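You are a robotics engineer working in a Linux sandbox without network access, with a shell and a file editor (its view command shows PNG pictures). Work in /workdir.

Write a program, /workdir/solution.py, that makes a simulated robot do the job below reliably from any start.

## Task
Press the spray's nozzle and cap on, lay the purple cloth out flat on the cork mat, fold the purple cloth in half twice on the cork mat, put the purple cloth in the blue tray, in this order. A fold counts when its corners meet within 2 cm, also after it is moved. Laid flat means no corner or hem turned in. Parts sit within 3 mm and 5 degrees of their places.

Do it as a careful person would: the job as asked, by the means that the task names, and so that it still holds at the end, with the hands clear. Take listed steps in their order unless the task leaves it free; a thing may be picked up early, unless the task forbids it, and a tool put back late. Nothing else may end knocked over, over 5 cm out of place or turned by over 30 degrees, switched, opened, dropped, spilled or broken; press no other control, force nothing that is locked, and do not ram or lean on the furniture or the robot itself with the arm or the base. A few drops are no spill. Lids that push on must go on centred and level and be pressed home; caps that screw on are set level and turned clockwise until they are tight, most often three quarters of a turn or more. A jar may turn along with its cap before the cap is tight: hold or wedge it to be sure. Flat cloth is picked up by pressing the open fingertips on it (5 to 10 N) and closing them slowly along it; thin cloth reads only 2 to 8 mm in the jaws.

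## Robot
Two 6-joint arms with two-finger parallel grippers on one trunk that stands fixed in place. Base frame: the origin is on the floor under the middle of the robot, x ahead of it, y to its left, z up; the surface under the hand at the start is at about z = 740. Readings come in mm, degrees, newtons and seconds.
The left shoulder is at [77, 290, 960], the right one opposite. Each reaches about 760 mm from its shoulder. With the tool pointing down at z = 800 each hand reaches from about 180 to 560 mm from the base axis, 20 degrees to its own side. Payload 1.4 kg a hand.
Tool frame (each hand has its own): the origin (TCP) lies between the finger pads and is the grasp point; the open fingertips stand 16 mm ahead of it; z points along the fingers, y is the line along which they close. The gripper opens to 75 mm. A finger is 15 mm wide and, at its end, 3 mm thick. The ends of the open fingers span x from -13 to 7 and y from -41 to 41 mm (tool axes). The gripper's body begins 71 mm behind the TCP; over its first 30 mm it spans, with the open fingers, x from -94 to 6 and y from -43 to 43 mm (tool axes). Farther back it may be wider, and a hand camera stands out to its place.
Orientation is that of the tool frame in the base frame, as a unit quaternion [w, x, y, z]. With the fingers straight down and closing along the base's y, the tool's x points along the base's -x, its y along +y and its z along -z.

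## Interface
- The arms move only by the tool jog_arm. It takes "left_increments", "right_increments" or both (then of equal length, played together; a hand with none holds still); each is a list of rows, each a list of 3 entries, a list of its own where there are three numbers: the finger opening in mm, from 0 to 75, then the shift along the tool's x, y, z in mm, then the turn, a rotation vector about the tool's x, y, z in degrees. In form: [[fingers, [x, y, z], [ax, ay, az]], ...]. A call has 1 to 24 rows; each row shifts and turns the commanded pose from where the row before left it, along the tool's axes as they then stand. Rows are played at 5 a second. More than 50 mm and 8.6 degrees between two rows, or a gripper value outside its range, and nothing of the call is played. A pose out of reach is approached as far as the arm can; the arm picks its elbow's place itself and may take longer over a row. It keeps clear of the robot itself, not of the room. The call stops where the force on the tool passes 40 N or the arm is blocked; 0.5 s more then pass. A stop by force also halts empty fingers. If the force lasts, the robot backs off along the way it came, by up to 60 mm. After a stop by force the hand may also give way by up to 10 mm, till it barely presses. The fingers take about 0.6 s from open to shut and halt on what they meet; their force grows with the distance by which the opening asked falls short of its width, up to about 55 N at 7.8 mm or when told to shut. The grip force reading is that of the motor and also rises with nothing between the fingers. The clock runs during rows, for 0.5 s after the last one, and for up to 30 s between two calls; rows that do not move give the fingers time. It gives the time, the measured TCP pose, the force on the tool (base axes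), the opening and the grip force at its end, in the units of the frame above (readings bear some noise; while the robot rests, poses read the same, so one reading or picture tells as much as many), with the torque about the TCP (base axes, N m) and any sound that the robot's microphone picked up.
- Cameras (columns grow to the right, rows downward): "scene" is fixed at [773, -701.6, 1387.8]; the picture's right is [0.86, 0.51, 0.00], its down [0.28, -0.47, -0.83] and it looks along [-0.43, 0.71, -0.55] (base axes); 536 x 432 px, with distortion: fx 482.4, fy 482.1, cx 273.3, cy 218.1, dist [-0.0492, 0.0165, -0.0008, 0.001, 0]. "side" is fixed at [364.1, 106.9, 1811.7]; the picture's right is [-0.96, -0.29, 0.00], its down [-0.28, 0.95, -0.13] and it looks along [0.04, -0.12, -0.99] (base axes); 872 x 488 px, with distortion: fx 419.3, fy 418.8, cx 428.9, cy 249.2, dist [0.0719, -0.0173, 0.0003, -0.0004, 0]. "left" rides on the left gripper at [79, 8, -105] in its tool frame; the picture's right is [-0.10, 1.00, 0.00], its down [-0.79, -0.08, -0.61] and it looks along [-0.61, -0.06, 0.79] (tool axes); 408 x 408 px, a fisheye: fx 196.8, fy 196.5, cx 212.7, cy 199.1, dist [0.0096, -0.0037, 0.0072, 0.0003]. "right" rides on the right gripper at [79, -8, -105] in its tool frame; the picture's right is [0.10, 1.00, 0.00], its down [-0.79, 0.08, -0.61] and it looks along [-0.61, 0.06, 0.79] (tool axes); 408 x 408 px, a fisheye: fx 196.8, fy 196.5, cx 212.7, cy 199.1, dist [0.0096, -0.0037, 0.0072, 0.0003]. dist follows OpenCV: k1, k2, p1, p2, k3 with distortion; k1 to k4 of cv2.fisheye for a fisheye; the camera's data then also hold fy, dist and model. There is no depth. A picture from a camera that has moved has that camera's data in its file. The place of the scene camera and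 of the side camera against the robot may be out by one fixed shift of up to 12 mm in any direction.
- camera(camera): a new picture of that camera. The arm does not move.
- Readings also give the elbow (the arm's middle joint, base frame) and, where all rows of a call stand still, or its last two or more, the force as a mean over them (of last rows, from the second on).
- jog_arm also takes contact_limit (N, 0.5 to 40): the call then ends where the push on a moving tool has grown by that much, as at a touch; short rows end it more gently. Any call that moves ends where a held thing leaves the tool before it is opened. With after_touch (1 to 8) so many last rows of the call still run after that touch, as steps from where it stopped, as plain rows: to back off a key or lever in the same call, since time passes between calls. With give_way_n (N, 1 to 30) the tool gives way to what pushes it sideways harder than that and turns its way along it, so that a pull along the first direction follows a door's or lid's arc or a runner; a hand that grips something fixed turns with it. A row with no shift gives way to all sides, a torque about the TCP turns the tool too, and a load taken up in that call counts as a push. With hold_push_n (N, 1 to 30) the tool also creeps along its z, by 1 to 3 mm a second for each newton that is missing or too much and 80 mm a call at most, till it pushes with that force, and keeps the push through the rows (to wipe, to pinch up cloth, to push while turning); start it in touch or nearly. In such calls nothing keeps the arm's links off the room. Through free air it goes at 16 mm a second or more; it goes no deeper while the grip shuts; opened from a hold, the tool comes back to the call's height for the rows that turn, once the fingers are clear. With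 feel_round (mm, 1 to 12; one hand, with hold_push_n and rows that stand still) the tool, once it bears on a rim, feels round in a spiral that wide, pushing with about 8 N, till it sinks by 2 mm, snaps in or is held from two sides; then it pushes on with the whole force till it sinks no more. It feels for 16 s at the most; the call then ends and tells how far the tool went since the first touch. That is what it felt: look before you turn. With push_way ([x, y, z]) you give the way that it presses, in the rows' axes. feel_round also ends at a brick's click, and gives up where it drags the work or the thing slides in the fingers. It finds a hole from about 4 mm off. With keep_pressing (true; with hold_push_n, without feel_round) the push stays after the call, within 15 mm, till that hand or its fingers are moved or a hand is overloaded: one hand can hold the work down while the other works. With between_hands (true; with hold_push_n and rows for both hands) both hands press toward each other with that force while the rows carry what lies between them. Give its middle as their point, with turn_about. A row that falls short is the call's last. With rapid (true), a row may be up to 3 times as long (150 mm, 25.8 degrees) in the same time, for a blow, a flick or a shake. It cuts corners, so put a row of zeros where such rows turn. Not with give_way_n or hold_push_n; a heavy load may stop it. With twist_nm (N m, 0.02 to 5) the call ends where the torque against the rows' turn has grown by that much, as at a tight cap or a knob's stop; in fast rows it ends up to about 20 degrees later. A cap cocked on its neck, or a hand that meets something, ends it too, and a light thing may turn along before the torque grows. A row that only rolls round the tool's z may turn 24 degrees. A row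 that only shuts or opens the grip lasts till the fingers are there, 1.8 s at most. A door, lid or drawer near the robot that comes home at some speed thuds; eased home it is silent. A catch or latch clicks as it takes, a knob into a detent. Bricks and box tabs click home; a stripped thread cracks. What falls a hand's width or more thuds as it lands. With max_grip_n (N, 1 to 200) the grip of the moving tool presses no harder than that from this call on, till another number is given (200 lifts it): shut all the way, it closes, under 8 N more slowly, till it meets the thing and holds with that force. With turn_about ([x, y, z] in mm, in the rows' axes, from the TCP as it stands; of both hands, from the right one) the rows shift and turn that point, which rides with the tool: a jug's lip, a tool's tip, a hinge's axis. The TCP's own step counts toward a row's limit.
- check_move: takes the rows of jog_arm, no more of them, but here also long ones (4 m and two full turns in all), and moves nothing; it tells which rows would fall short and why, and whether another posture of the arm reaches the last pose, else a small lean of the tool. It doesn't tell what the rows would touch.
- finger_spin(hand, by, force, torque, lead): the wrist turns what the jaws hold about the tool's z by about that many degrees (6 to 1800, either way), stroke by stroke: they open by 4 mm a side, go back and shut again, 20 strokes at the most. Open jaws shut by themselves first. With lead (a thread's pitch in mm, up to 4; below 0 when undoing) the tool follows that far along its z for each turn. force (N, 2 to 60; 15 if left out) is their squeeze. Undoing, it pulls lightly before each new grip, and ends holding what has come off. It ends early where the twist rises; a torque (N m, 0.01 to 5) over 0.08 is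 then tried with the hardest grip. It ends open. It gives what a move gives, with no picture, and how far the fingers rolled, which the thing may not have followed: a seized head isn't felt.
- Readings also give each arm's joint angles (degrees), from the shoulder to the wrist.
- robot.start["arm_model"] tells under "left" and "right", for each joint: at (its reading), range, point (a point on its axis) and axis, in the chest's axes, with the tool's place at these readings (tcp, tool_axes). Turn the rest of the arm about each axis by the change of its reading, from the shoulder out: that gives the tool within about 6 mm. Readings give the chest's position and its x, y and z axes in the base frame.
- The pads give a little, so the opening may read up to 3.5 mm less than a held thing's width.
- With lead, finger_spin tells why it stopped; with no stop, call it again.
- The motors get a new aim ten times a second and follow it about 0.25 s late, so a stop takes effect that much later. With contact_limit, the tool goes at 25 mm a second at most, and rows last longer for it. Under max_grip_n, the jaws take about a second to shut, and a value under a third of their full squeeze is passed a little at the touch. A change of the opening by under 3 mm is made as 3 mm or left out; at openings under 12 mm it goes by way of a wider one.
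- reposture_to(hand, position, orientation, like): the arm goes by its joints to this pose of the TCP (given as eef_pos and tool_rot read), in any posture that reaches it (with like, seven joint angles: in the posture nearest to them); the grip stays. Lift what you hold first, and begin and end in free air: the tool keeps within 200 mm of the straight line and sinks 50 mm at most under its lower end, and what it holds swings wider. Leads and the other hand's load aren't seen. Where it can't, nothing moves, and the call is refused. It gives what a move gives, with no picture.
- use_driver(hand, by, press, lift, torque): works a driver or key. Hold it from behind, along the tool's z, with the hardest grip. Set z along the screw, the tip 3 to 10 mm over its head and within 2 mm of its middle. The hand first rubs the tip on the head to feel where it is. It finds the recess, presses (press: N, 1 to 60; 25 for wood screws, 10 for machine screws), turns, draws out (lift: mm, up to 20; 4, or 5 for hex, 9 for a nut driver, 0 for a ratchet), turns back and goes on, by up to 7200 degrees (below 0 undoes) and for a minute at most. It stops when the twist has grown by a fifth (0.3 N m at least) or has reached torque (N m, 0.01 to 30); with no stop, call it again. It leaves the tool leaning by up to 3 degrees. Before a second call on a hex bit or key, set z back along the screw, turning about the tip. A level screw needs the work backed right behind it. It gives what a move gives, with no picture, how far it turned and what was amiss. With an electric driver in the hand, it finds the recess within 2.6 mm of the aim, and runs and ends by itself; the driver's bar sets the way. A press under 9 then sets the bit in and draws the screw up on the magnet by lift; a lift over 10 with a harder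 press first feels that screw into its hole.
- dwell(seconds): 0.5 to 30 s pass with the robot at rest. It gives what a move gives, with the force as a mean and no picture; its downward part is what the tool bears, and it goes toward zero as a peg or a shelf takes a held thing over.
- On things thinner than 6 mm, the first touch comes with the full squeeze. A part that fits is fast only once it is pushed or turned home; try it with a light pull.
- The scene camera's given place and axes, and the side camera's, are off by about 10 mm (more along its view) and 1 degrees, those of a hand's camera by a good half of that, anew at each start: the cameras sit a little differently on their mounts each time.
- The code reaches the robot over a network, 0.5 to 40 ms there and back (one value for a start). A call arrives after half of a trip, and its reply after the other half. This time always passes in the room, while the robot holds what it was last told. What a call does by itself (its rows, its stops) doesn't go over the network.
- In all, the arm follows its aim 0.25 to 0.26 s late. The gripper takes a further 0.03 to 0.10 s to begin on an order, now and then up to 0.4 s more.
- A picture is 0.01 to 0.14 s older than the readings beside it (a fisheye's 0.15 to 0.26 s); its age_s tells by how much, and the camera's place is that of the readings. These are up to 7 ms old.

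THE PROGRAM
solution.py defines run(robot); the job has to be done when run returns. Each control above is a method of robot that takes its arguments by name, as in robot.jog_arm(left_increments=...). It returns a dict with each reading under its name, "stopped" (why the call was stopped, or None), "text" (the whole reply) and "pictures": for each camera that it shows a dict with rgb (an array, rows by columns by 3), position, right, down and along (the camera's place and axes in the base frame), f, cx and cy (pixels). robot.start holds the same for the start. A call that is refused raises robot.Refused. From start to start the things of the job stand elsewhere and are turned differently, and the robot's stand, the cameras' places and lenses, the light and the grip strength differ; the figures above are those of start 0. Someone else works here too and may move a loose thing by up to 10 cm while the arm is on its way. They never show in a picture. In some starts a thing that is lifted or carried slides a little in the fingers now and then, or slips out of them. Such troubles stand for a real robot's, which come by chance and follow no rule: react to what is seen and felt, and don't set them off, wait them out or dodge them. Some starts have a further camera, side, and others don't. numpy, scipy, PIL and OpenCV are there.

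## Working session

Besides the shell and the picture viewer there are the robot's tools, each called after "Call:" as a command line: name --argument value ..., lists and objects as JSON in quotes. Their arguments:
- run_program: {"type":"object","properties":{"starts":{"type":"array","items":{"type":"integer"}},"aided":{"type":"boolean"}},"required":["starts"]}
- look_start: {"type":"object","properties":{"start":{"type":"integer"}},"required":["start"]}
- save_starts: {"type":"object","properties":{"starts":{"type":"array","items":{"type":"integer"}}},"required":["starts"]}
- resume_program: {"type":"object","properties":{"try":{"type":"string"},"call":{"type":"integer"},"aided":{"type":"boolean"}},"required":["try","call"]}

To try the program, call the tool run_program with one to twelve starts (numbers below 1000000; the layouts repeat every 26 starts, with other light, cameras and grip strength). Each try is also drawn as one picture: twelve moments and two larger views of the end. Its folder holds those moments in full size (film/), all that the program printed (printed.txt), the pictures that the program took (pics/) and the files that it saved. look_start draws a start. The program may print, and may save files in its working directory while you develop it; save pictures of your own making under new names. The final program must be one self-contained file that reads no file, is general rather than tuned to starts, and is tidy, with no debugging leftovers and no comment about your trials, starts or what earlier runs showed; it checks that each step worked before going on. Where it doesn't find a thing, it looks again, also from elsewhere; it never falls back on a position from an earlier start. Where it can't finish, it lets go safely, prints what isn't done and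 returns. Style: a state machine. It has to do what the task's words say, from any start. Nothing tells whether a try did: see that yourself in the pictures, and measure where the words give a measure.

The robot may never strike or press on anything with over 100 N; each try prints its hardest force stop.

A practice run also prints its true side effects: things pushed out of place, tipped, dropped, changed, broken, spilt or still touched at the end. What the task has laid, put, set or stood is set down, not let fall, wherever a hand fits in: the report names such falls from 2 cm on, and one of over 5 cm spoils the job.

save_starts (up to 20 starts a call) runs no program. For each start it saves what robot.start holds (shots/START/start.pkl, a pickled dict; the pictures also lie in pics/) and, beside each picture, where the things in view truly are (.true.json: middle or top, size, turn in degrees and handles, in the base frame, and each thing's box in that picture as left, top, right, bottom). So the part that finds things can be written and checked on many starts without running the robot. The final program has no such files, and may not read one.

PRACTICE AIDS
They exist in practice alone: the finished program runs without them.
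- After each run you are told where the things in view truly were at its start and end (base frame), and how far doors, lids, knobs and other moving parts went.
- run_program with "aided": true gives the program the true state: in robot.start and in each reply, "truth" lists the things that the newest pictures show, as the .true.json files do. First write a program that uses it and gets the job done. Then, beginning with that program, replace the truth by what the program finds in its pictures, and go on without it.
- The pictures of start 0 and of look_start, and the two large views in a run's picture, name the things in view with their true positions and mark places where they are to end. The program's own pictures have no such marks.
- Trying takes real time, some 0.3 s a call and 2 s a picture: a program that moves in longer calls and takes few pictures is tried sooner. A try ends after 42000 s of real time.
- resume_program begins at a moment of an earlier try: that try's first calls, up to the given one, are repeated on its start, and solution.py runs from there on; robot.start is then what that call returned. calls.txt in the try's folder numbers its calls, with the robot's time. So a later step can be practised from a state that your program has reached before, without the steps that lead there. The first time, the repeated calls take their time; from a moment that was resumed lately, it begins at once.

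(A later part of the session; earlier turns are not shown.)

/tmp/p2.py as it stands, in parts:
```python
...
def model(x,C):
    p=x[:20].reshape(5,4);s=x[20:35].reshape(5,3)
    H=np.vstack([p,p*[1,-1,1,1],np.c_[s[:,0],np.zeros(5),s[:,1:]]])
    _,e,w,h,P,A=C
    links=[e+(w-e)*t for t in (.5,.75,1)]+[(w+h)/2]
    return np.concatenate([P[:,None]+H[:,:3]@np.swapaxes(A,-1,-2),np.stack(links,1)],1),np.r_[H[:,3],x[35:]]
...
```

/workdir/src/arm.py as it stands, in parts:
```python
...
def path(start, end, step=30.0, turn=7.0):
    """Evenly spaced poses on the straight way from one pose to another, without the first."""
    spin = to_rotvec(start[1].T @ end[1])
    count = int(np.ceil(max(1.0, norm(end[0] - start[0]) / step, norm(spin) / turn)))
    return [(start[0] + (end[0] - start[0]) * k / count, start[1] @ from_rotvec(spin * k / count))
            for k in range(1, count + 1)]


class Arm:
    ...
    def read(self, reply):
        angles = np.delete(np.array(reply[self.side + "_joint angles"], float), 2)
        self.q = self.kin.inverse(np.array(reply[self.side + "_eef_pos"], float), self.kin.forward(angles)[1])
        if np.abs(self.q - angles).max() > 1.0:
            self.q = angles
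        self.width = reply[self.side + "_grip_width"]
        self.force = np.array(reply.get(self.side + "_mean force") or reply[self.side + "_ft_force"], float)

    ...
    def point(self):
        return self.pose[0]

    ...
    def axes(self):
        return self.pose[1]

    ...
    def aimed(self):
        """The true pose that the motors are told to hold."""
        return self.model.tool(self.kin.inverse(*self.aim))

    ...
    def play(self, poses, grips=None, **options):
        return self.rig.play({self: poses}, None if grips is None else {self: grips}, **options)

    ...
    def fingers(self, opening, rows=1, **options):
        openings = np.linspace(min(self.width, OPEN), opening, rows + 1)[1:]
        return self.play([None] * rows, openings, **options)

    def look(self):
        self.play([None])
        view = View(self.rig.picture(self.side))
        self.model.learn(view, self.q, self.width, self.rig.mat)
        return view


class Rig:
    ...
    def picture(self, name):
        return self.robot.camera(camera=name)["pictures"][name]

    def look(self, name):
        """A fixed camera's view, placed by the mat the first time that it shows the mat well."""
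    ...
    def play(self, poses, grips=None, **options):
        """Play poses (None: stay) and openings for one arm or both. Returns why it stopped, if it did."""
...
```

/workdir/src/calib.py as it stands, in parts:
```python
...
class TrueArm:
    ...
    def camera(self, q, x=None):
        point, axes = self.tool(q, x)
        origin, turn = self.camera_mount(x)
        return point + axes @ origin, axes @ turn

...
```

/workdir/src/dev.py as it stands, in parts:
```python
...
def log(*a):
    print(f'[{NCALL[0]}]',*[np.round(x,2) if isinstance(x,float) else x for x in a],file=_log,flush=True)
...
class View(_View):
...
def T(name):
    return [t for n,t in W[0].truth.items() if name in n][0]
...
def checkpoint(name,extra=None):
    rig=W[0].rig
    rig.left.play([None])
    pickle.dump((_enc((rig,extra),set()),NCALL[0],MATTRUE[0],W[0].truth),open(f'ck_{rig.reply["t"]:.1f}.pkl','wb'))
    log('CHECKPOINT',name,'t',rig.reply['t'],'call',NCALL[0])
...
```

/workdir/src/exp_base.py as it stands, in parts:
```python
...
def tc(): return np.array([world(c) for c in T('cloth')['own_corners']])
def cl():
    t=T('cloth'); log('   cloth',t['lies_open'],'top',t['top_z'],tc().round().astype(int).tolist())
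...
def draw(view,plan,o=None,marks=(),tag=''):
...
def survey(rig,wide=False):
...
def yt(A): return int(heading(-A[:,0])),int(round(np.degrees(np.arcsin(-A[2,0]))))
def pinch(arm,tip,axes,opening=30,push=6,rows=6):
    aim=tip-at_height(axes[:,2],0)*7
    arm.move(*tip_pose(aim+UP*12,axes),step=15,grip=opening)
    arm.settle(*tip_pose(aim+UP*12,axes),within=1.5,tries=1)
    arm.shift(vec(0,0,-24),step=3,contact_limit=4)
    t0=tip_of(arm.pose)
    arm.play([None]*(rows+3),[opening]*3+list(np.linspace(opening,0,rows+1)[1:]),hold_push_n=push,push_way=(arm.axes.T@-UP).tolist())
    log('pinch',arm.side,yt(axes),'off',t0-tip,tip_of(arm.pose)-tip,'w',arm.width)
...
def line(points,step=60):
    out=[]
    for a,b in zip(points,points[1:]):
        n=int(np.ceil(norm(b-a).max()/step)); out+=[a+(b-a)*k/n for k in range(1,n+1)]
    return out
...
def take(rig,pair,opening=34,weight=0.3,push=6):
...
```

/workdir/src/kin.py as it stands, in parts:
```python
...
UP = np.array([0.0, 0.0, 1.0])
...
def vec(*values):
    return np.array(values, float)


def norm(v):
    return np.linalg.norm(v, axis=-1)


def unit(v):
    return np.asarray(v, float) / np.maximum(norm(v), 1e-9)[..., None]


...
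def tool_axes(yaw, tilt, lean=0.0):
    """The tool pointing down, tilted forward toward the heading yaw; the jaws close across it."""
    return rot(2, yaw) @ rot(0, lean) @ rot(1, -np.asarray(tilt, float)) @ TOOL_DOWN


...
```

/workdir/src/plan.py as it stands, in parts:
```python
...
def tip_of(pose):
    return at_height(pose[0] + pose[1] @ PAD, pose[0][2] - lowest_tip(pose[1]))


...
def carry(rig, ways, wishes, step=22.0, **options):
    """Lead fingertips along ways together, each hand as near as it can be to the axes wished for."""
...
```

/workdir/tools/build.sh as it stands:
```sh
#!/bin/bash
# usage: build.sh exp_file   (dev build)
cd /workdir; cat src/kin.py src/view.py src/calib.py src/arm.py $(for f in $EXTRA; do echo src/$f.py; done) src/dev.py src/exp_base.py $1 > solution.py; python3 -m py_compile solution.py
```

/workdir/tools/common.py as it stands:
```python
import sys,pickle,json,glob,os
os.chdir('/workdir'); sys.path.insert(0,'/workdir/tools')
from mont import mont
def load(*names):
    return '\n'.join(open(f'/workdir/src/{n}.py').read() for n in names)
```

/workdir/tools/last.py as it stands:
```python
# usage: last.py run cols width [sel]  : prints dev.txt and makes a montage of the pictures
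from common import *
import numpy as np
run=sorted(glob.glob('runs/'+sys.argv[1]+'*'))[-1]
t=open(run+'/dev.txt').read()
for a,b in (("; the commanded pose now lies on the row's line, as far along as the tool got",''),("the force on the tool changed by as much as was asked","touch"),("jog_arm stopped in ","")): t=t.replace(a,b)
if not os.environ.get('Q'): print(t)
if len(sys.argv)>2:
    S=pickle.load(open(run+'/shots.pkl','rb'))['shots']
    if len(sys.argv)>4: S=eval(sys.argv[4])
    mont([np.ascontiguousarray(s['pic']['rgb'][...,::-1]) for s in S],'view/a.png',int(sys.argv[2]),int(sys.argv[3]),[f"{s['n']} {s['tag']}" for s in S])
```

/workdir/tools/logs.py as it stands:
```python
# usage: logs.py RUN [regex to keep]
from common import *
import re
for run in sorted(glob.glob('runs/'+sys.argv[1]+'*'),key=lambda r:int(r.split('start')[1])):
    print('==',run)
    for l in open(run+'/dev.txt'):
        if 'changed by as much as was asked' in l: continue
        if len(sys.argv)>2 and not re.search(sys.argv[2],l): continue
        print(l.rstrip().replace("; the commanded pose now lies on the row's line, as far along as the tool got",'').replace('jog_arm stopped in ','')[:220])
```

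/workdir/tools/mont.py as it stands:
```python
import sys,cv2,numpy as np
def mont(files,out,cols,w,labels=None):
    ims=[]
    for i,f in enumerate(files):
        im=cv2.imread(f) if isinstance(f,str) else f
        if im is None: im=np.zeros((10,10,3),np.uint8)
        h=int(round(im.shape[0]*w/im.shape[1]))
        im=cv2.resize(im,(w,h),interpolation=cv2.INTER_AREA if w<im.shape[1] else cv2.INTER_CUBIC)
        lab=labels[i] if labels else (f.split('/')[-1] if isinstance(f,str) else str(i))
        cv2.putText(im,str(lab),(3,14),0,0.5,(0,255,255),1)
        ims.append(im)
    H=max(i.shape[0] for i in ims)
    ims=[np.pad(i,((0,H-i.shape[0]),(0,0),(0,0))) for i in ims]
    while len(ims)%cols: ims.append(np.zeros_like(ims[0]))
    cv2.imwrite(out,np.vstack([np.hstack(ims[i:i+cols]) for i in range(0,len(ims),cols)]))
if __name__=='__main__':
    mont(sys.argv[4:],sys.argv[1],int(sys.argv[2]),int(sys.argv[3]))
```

View /workdir/view/t.png

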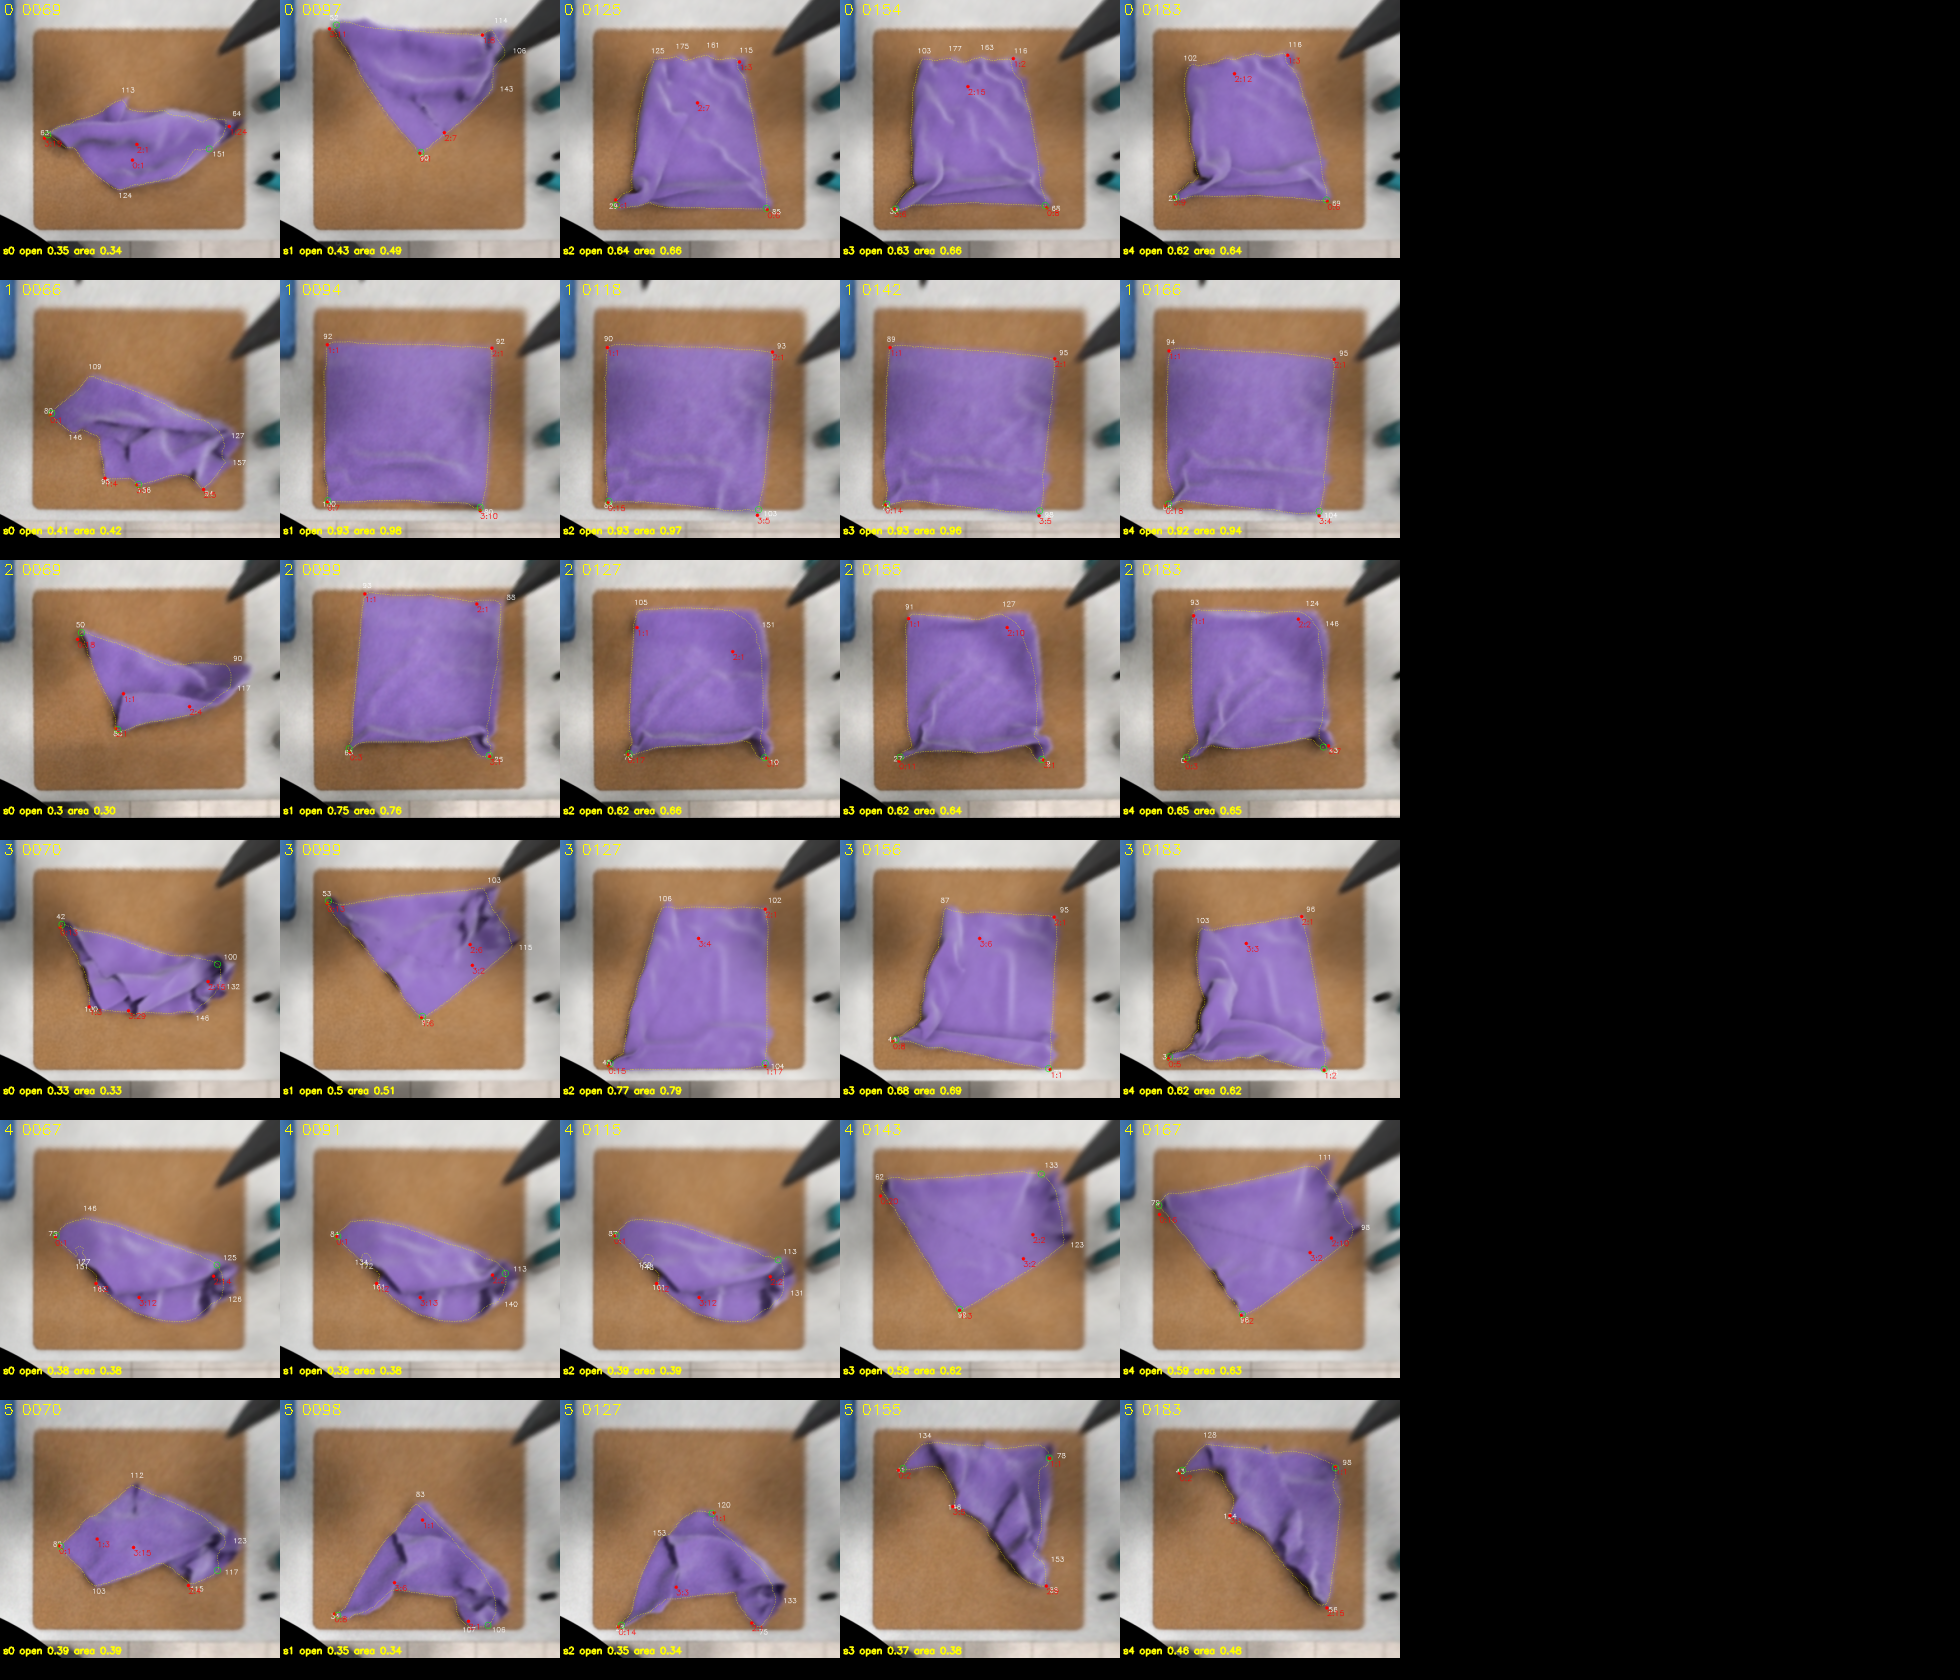

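```bash
cd /workdir
grep CHECK runs/013_start1/dev.txt; python3 - <<'E'
s=open('/workdir/src/exp_base.py').read()
s=s.replace("84100","88200").replace("    arm.fingers(0,rows,hold_push_n=push,push_way=(arm.axes.T@-UP).tolist())","    arm.play([None]*(rows+3),[opening]*3+list(np.linspace(opening,0,rows+1)[1:]),hold_push_n=push,push_way=(arm.axes.T@-UP).tolist())")
open('/workdir/src/exp_base.py','w').write(s)
E
cat > /tmp/e.py <<'E'
def experiment(w,rig,extra):
    L,R=rig.arms
    o,plan,views=survey(rig); draw(views[0],plan,o,[],'flat')
    for f in (fold1,fold2):
        f(rig,o); o,plan,views=survey(rig); draw(views[0],plan,o,[],f.__name__); rig.look('scene'); checkpoint(f.__name__)
E
EXTRA="plan clothsee" tools/build.sh /tmp/e.py
```

```text
[67] CHECKPOINT s0 t 90.1 call 67
[95] CHECKPOINT s1 t 137.0 call 95
[119] CHECKPOINT s2 t 170.6 call 119
[143] CHECKPOINT s3 t 199.6 call 143
[167] CHECKPOINT s4 t 238.5 call 167
```

Call:
resume_program --try "runs/013_start1" --call 95 --aided true

```text
start 1: the program ran to its end; ended at 229 s after 57 calls; force stops 0; side effects: none; picture: runs/014_start1/film.png
truly, at the start (base frame, mm): screen spray bottle middle [488.0, -296.0, 797.0], turned 156.0 degrees; black spray nozzle middle [517.0, -355.0, 748.0], turned 59.0 degrees; teal spray cap middle [403.0, -334.0, 753.0], turned -171.0 degrees; purple cloth middle [458.0, 277.0, 761.0], its own corners [[535.0, 284.0, 752.0], [497.0, 222.0, 741.0], [389.0, 252.0, 741.0], [397.0, 376.0, 741.0]], 30% lying open; cork mat top [538.0, -70.0, 743.0], turned -90.0 degrees; blue tray top [733.0, 260.0, 744.0], turned -90.0 degrees; new display middle [491.0, -456.0, 755.0], turned -90.0 degrees; cracked display middle [558.0, -607.0, 775.0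], turned -90.0 degrees; small parts board middle [563.0, -456.0, 746.0], turned -90.0 degrees; blue keypad cover middle [558.0, -633.0, 777.0], turned -90.0 degrees
truly, at the end (base frame, mm): screen spray bottle middle [488.0, -296.0, 797.0], turned 156.0 degrees; black spray nozzle middle [517.0, -355.0, 748.0], turned 59.0 degrees; teal spray cap middle [403.0, -334.0, 753.0], turned -171.0 degrees; purple cloth middle [472.0, -3.0, 751.0], its own corners [[535.0, -79.0, 748.0], [527.0, -67.0, 746.0], [561.0, -51.0, 744.0], [534.0, -81.0, 753.0]], 26% lying open; cork mat top [538.0, -70.0, 743.0], turned -90.0 degrees; blue tray top [733.0, 260.0, 744.0], turned -90.0 degrees; new display middle [491.0, -456.0, 755.0], turned -90.0 degrees; small parts board middle [563.0, -456.0, 746.0], turned -90.0 degrees
```

```bash
cd /workdir; python3 tools/logs.py 014; python3 tools/mont.py view/t.png 3 480 runs/014*/top* runs/014*/pics/*scene.png
```

```text
== runs/014_start1
[100]    cloth 0.93 top 760.0 [[370, 100, 750], [652, 100, 744], [646, -194, 744], [356, -173, 753]]
[100] rect [510.8 -39.4 743. ] -2.62 288.88 302.63
[100] take cost 42.79
[110] pinch left (-90, 10) off [1.4 0.4 3.7] [0.8 0.9 1.6] w 5.7
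[114] pinch right (-90, 10) off [0.3 2.2 1.7] [-0.   2.7  1.5] w 2.4
[117] hang
[117]    cloth 0.14 top 913.0 [[631, 96, 758], [677, 107, 796], [656, -179, 771], [654, -190, 765]]
[127]    cloth 0.5 top 770.0 [[556, 93, 744], [537, 108, 744], [551, -183, 744], [531, -200, 749]]
[129] CHECKPOINT fold1 t 195.4 call 129
[129] rect [482.6 -43.8 743. ] -1.25 148.0 309.96
[138] pinch left (0, 25) off [-0.7 -0.8  3.4] [ 6.4 -3.4  0.5] w 6.5
[139] TEXT left hand out of reach, approached as far as the arm can: row 20 (row 20: the arm would meet the other arm; short by 9.0 mm and 2.0 degrees)
[140] hang
[140]    cloth 0.09 top 903.0 [[562, -155, 759], [548, -142, 754], [537, -197, 783], [552, -159, 754]]
[150]    cloth 0.26 top 780.0 [[535, -73, 748], [527, -61, 746], [562, -45, 744], [534, -75, 753]]
[152] CHECKPOINT fold2 t 228.7 call 152
```

View /workdir/view/t.png

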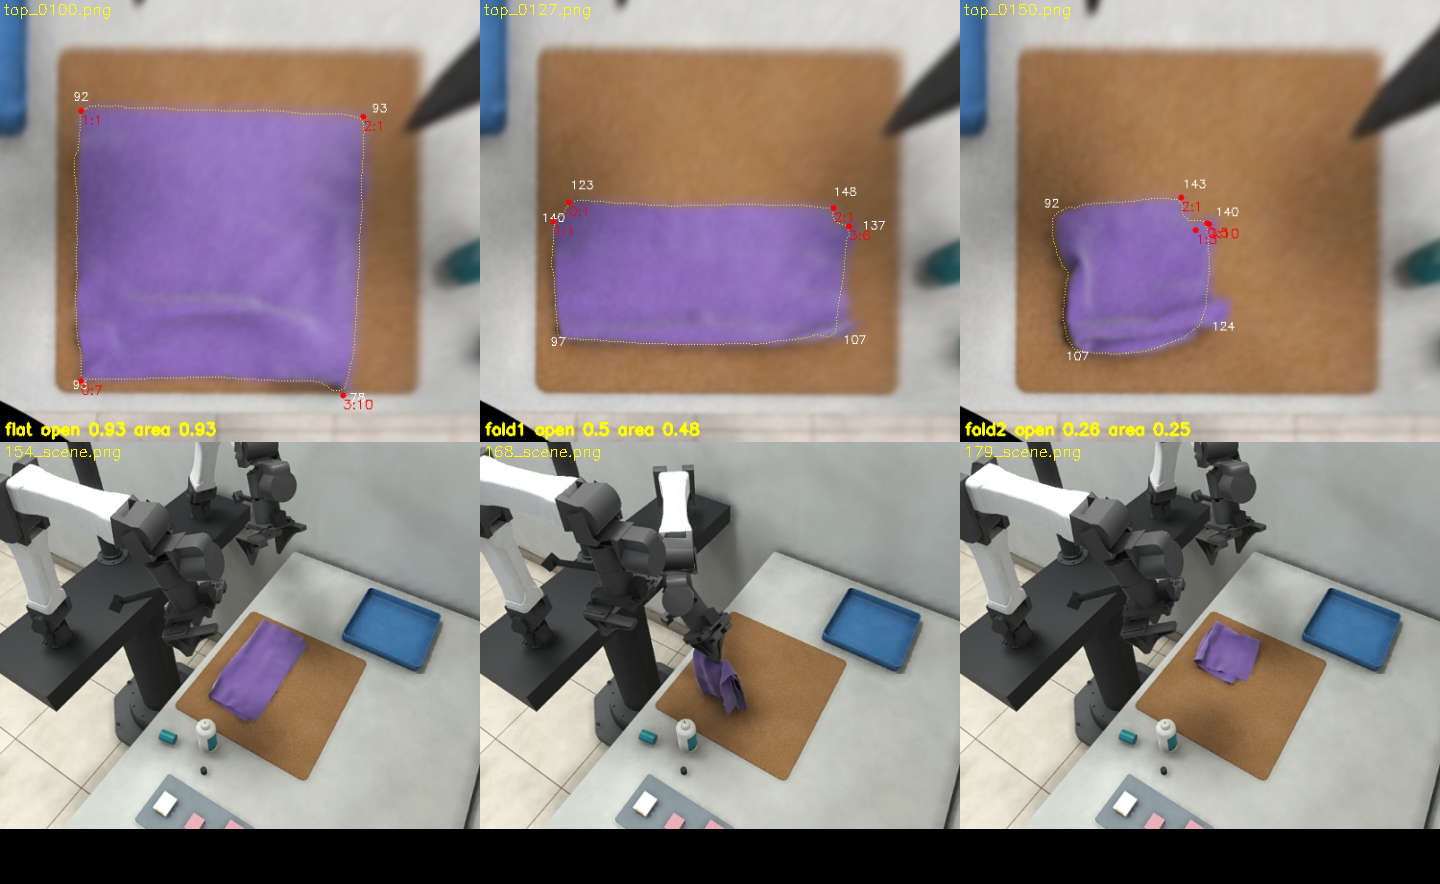

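```bash
cd /workdir
cat >> src/exp_base.py <<'E'
def shot(arm,tag=''):
    v=View(arm.rig.picture(arm.side)); v.origin,v.axes=arm.model.camera(arm.q); v.tag=tag; return v
def square(o):
    """corners: near left, near right, far left, far right"""
    return [min(o.corners,key=lambda k:-(k.point@vec(sx,sy,0))).point for sx,sy in ((-1,1),(-1,-1),(1,1),(1,-1))]
def pairs():
    C=tc(); log('   dist',[int(norm(C[i]-C[j])) for i,j in ((0,1),(1,2),(2,3),(3,0),(0,2),(1,3))])
def foldc(rig,o,a=20,b=22,opening=44,h=25,tilt=55):
    L,R=rig.arms; nl,nr,fl,fr=square(o); u=unit(fl+fr-nl-nr); v=np.cross(UP,u)
    take(rig,[(fl-u*a-v*b,v),(fr-u*a+v*b,v)],opening,3.0)
    ways={};wishes={}
    for arm,n in ((L,nl-v*b),(R,nr+v*b)):
        p=tip_of(arm.aimed); e=n+u*a+UP*h
        ways[arm]=line([p,p+(e-p)*.08+UP*30,p+(e-p)*.3+UP*80,p+(e-p)*.7+UP*70,e],40)
        y,t=yt(arm.axes); wishes[arm]=[tool_axes(y,x) for x in np.linspace(t,tilt,len(ways[arm]))]
    carry(rig,ways,wishes,15); log([yt(x.axes) for x in rig.arms]); cl()
    for x in rig.arms: shot(x,'placed')
    rig.look('scene')
    rig.play({x:[None]*4 for x in rig.arms},{x:np.linspace(0,40,5)[1:] for x in rig.arms}); cl()
    for x in rig.arms: shot(x,'open')
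    rig.play({x:path(x.aimed,(x.aimed[0]+vec(-25,0,40),x.aimed[1]),12) for x in rig.arms}); cl()
    for x in rig.arms: shot(x,'away')
E
cat > /tmp/e.py <<'E'
def experiment(w,rig,extra):
    L,R=rig.arms
    o,plan,views=survey(rig)
    for f in (foldc,):
        f(rig,o); o,plan,views=survey(rig); draw(views[0],plan,o,[],f.__name__); pairs(); rig.look('scene'); checkpoint(f.__name__)
E
EXTRA="plan clothsee" tools/build.sh /tmp/e.py
```

```text
(no output)
```

Call:
resume_program --try "runs/013_start1" --call 95 --aided true

```text
start 1: the program ran to its end; ended at 185 s after 37 calls; force stops 0; side effects: none; picture: runs/015_start1/film.png
truly, at the start (base frame, mm): screen spray bottle middle [488.0, -296.0, 797.0], turned 156.0 degrees; black spray nozzle middle [517.0, -355.0, 748.0], turned 59.0 degrees; teal spray cap middle [403.0, -334.0, 753.0], turned -171.0 degrees; purple cloth middle [458.0, 277.0, 761.0], its own corners [[535.0, 284.0, 752.0], [497.0, 222.0, 741.0], [389.0, 252.0, 741.0], [397.0, 376.0, 741.0]], 30% lying open; cork mat top [538.0, -70.0, 743.0], turned -90.0 degrees; blue tray top [733.0, 260.0, 744.0], turned -90.0 degrees; new display middle [491.0, -456.0, 755.0], turned -90.0 degrees; cracked display middle [558.0, -607.0, 775.0], turned -90.0 degrees; small parts board middle [563.0, -456.0, 746.0], turned -90.0 degrees; blue keypad cover middle [558.0, -633.0, 777.0], turned -90.0 degrees
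truly, at the end (base frame, mm): screen spray bottle middle [488.0, -296.0, 797.0], turned 156.0 degrees; black spray nozzle middle [517.0, -355.0, 748.0], turned 59.0 degrees; teal spray cap middle [403.0, -334.0, 753.0], turned -171.0 degrees; purple cloth middle [409.0, -41.0, 748.0], its own corners [[373.0, 98.0, 746.0], [407.0, 101.0, 750.0], [406.0, -174.0, 748.0], [383.0, -194.0, 744.0]], 40% lying open; cork mat top [538.0, -70.0, 743.0], turned -90.0 degrees; blue tray top [733.0, 260.0, 744.0], turned -90.0 degrees; new display middle [491.0, -456.0, 755.0], turned -90.0 degrees; small parts board middle [563.0, -456.0, 746.0], turned -90.0 degrees
```

```bash
cd /workdir; python3 tools/logs.py 015; Q=1 python3 tools/last.py 015 4 440 "S[4:12]"
```

```text
== runs/015_start1
[100]    cloth 0.93 top 760.0 [[370, 100, 750], [652, 100, 744], [646, -194, 744], [356, -173, 753]]
[100] take cost 58.09
[110] pinch left (0, 40) off [-1.1 -0.1  2.4] [ 7.6 -2.9  0.8] w 1.9
[114] pinch right (0, 25) off [-1.5  1.2  0.8] [ 3.1  6.7 -1.2] w 2.4
[116] [(0, 54), (2, 52)]
[116]    cloth 0.39 top 784.0 [[375, 104, 750], [410, 87, 759], [398, -151, 774], [383, -187, 744]]
[120]    cloth 0.4 top 765.0 [[375, 105, 746], [409, 108, 750], [406, -167, 748], [383, -187, 744]]
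[123]    cloth 0.4 top 765.0 [[375, 105, 746], [409, 108, 750], [406, -167, 748], [383, -187, 744]]
[130]    cloth 0.4 top 765.0 [[375, 105, 746], [409, 108, 750], [406, -167, 748], [383, -187, 744]]
[130]    dist [34, 275, 30, 292, 274, 296]
[132] CHECKPOINT foldc t 185.2 call 132
```

View /workdir/view/a.png

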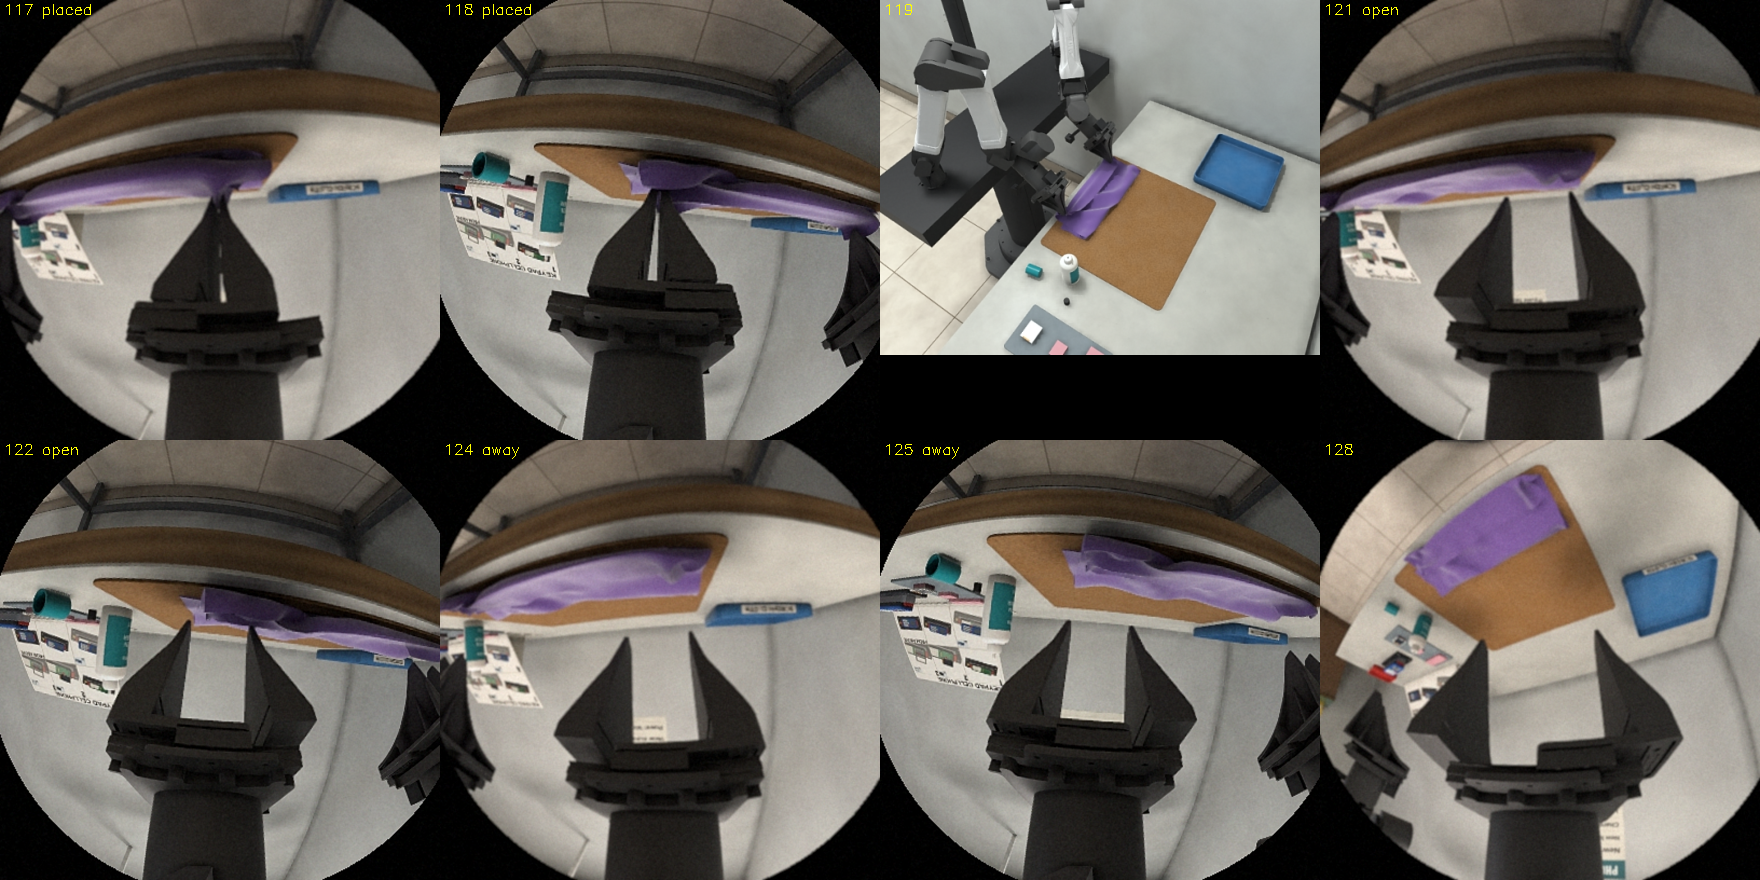

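```bash
cd /workdir && wc -l src/*.py tools/* && nproc && free -g
```

```text
  148 src/arm.py
   42 src/arm0.py
  216 src/calib.py
   70 src/clothsee.py
   91 src/dev.py
   14 src/dev0.py
  163 src/exp_base.py
  131 src/kin.py
  145 src/plan.py
   65 src/view.py
    3 tools/build.sh
    5 tools/common.py
   63 tools/fit0.py
   37 tools/fit1.py
   55 tools/fit2.py
   38 tools/fit3.py
   19 tools/kin0.py
   11 tools/last.py
    9 tools/logs.py
   17 tools/mont.py
   10 tools/shots.py
   12 tools/summ.py
   11 tools/tops.py
 1375 total
2
               total        used        free      shared  buff/cache   available
Mem:               3           0           3           0           0           3
Swap:              0           0           0
```

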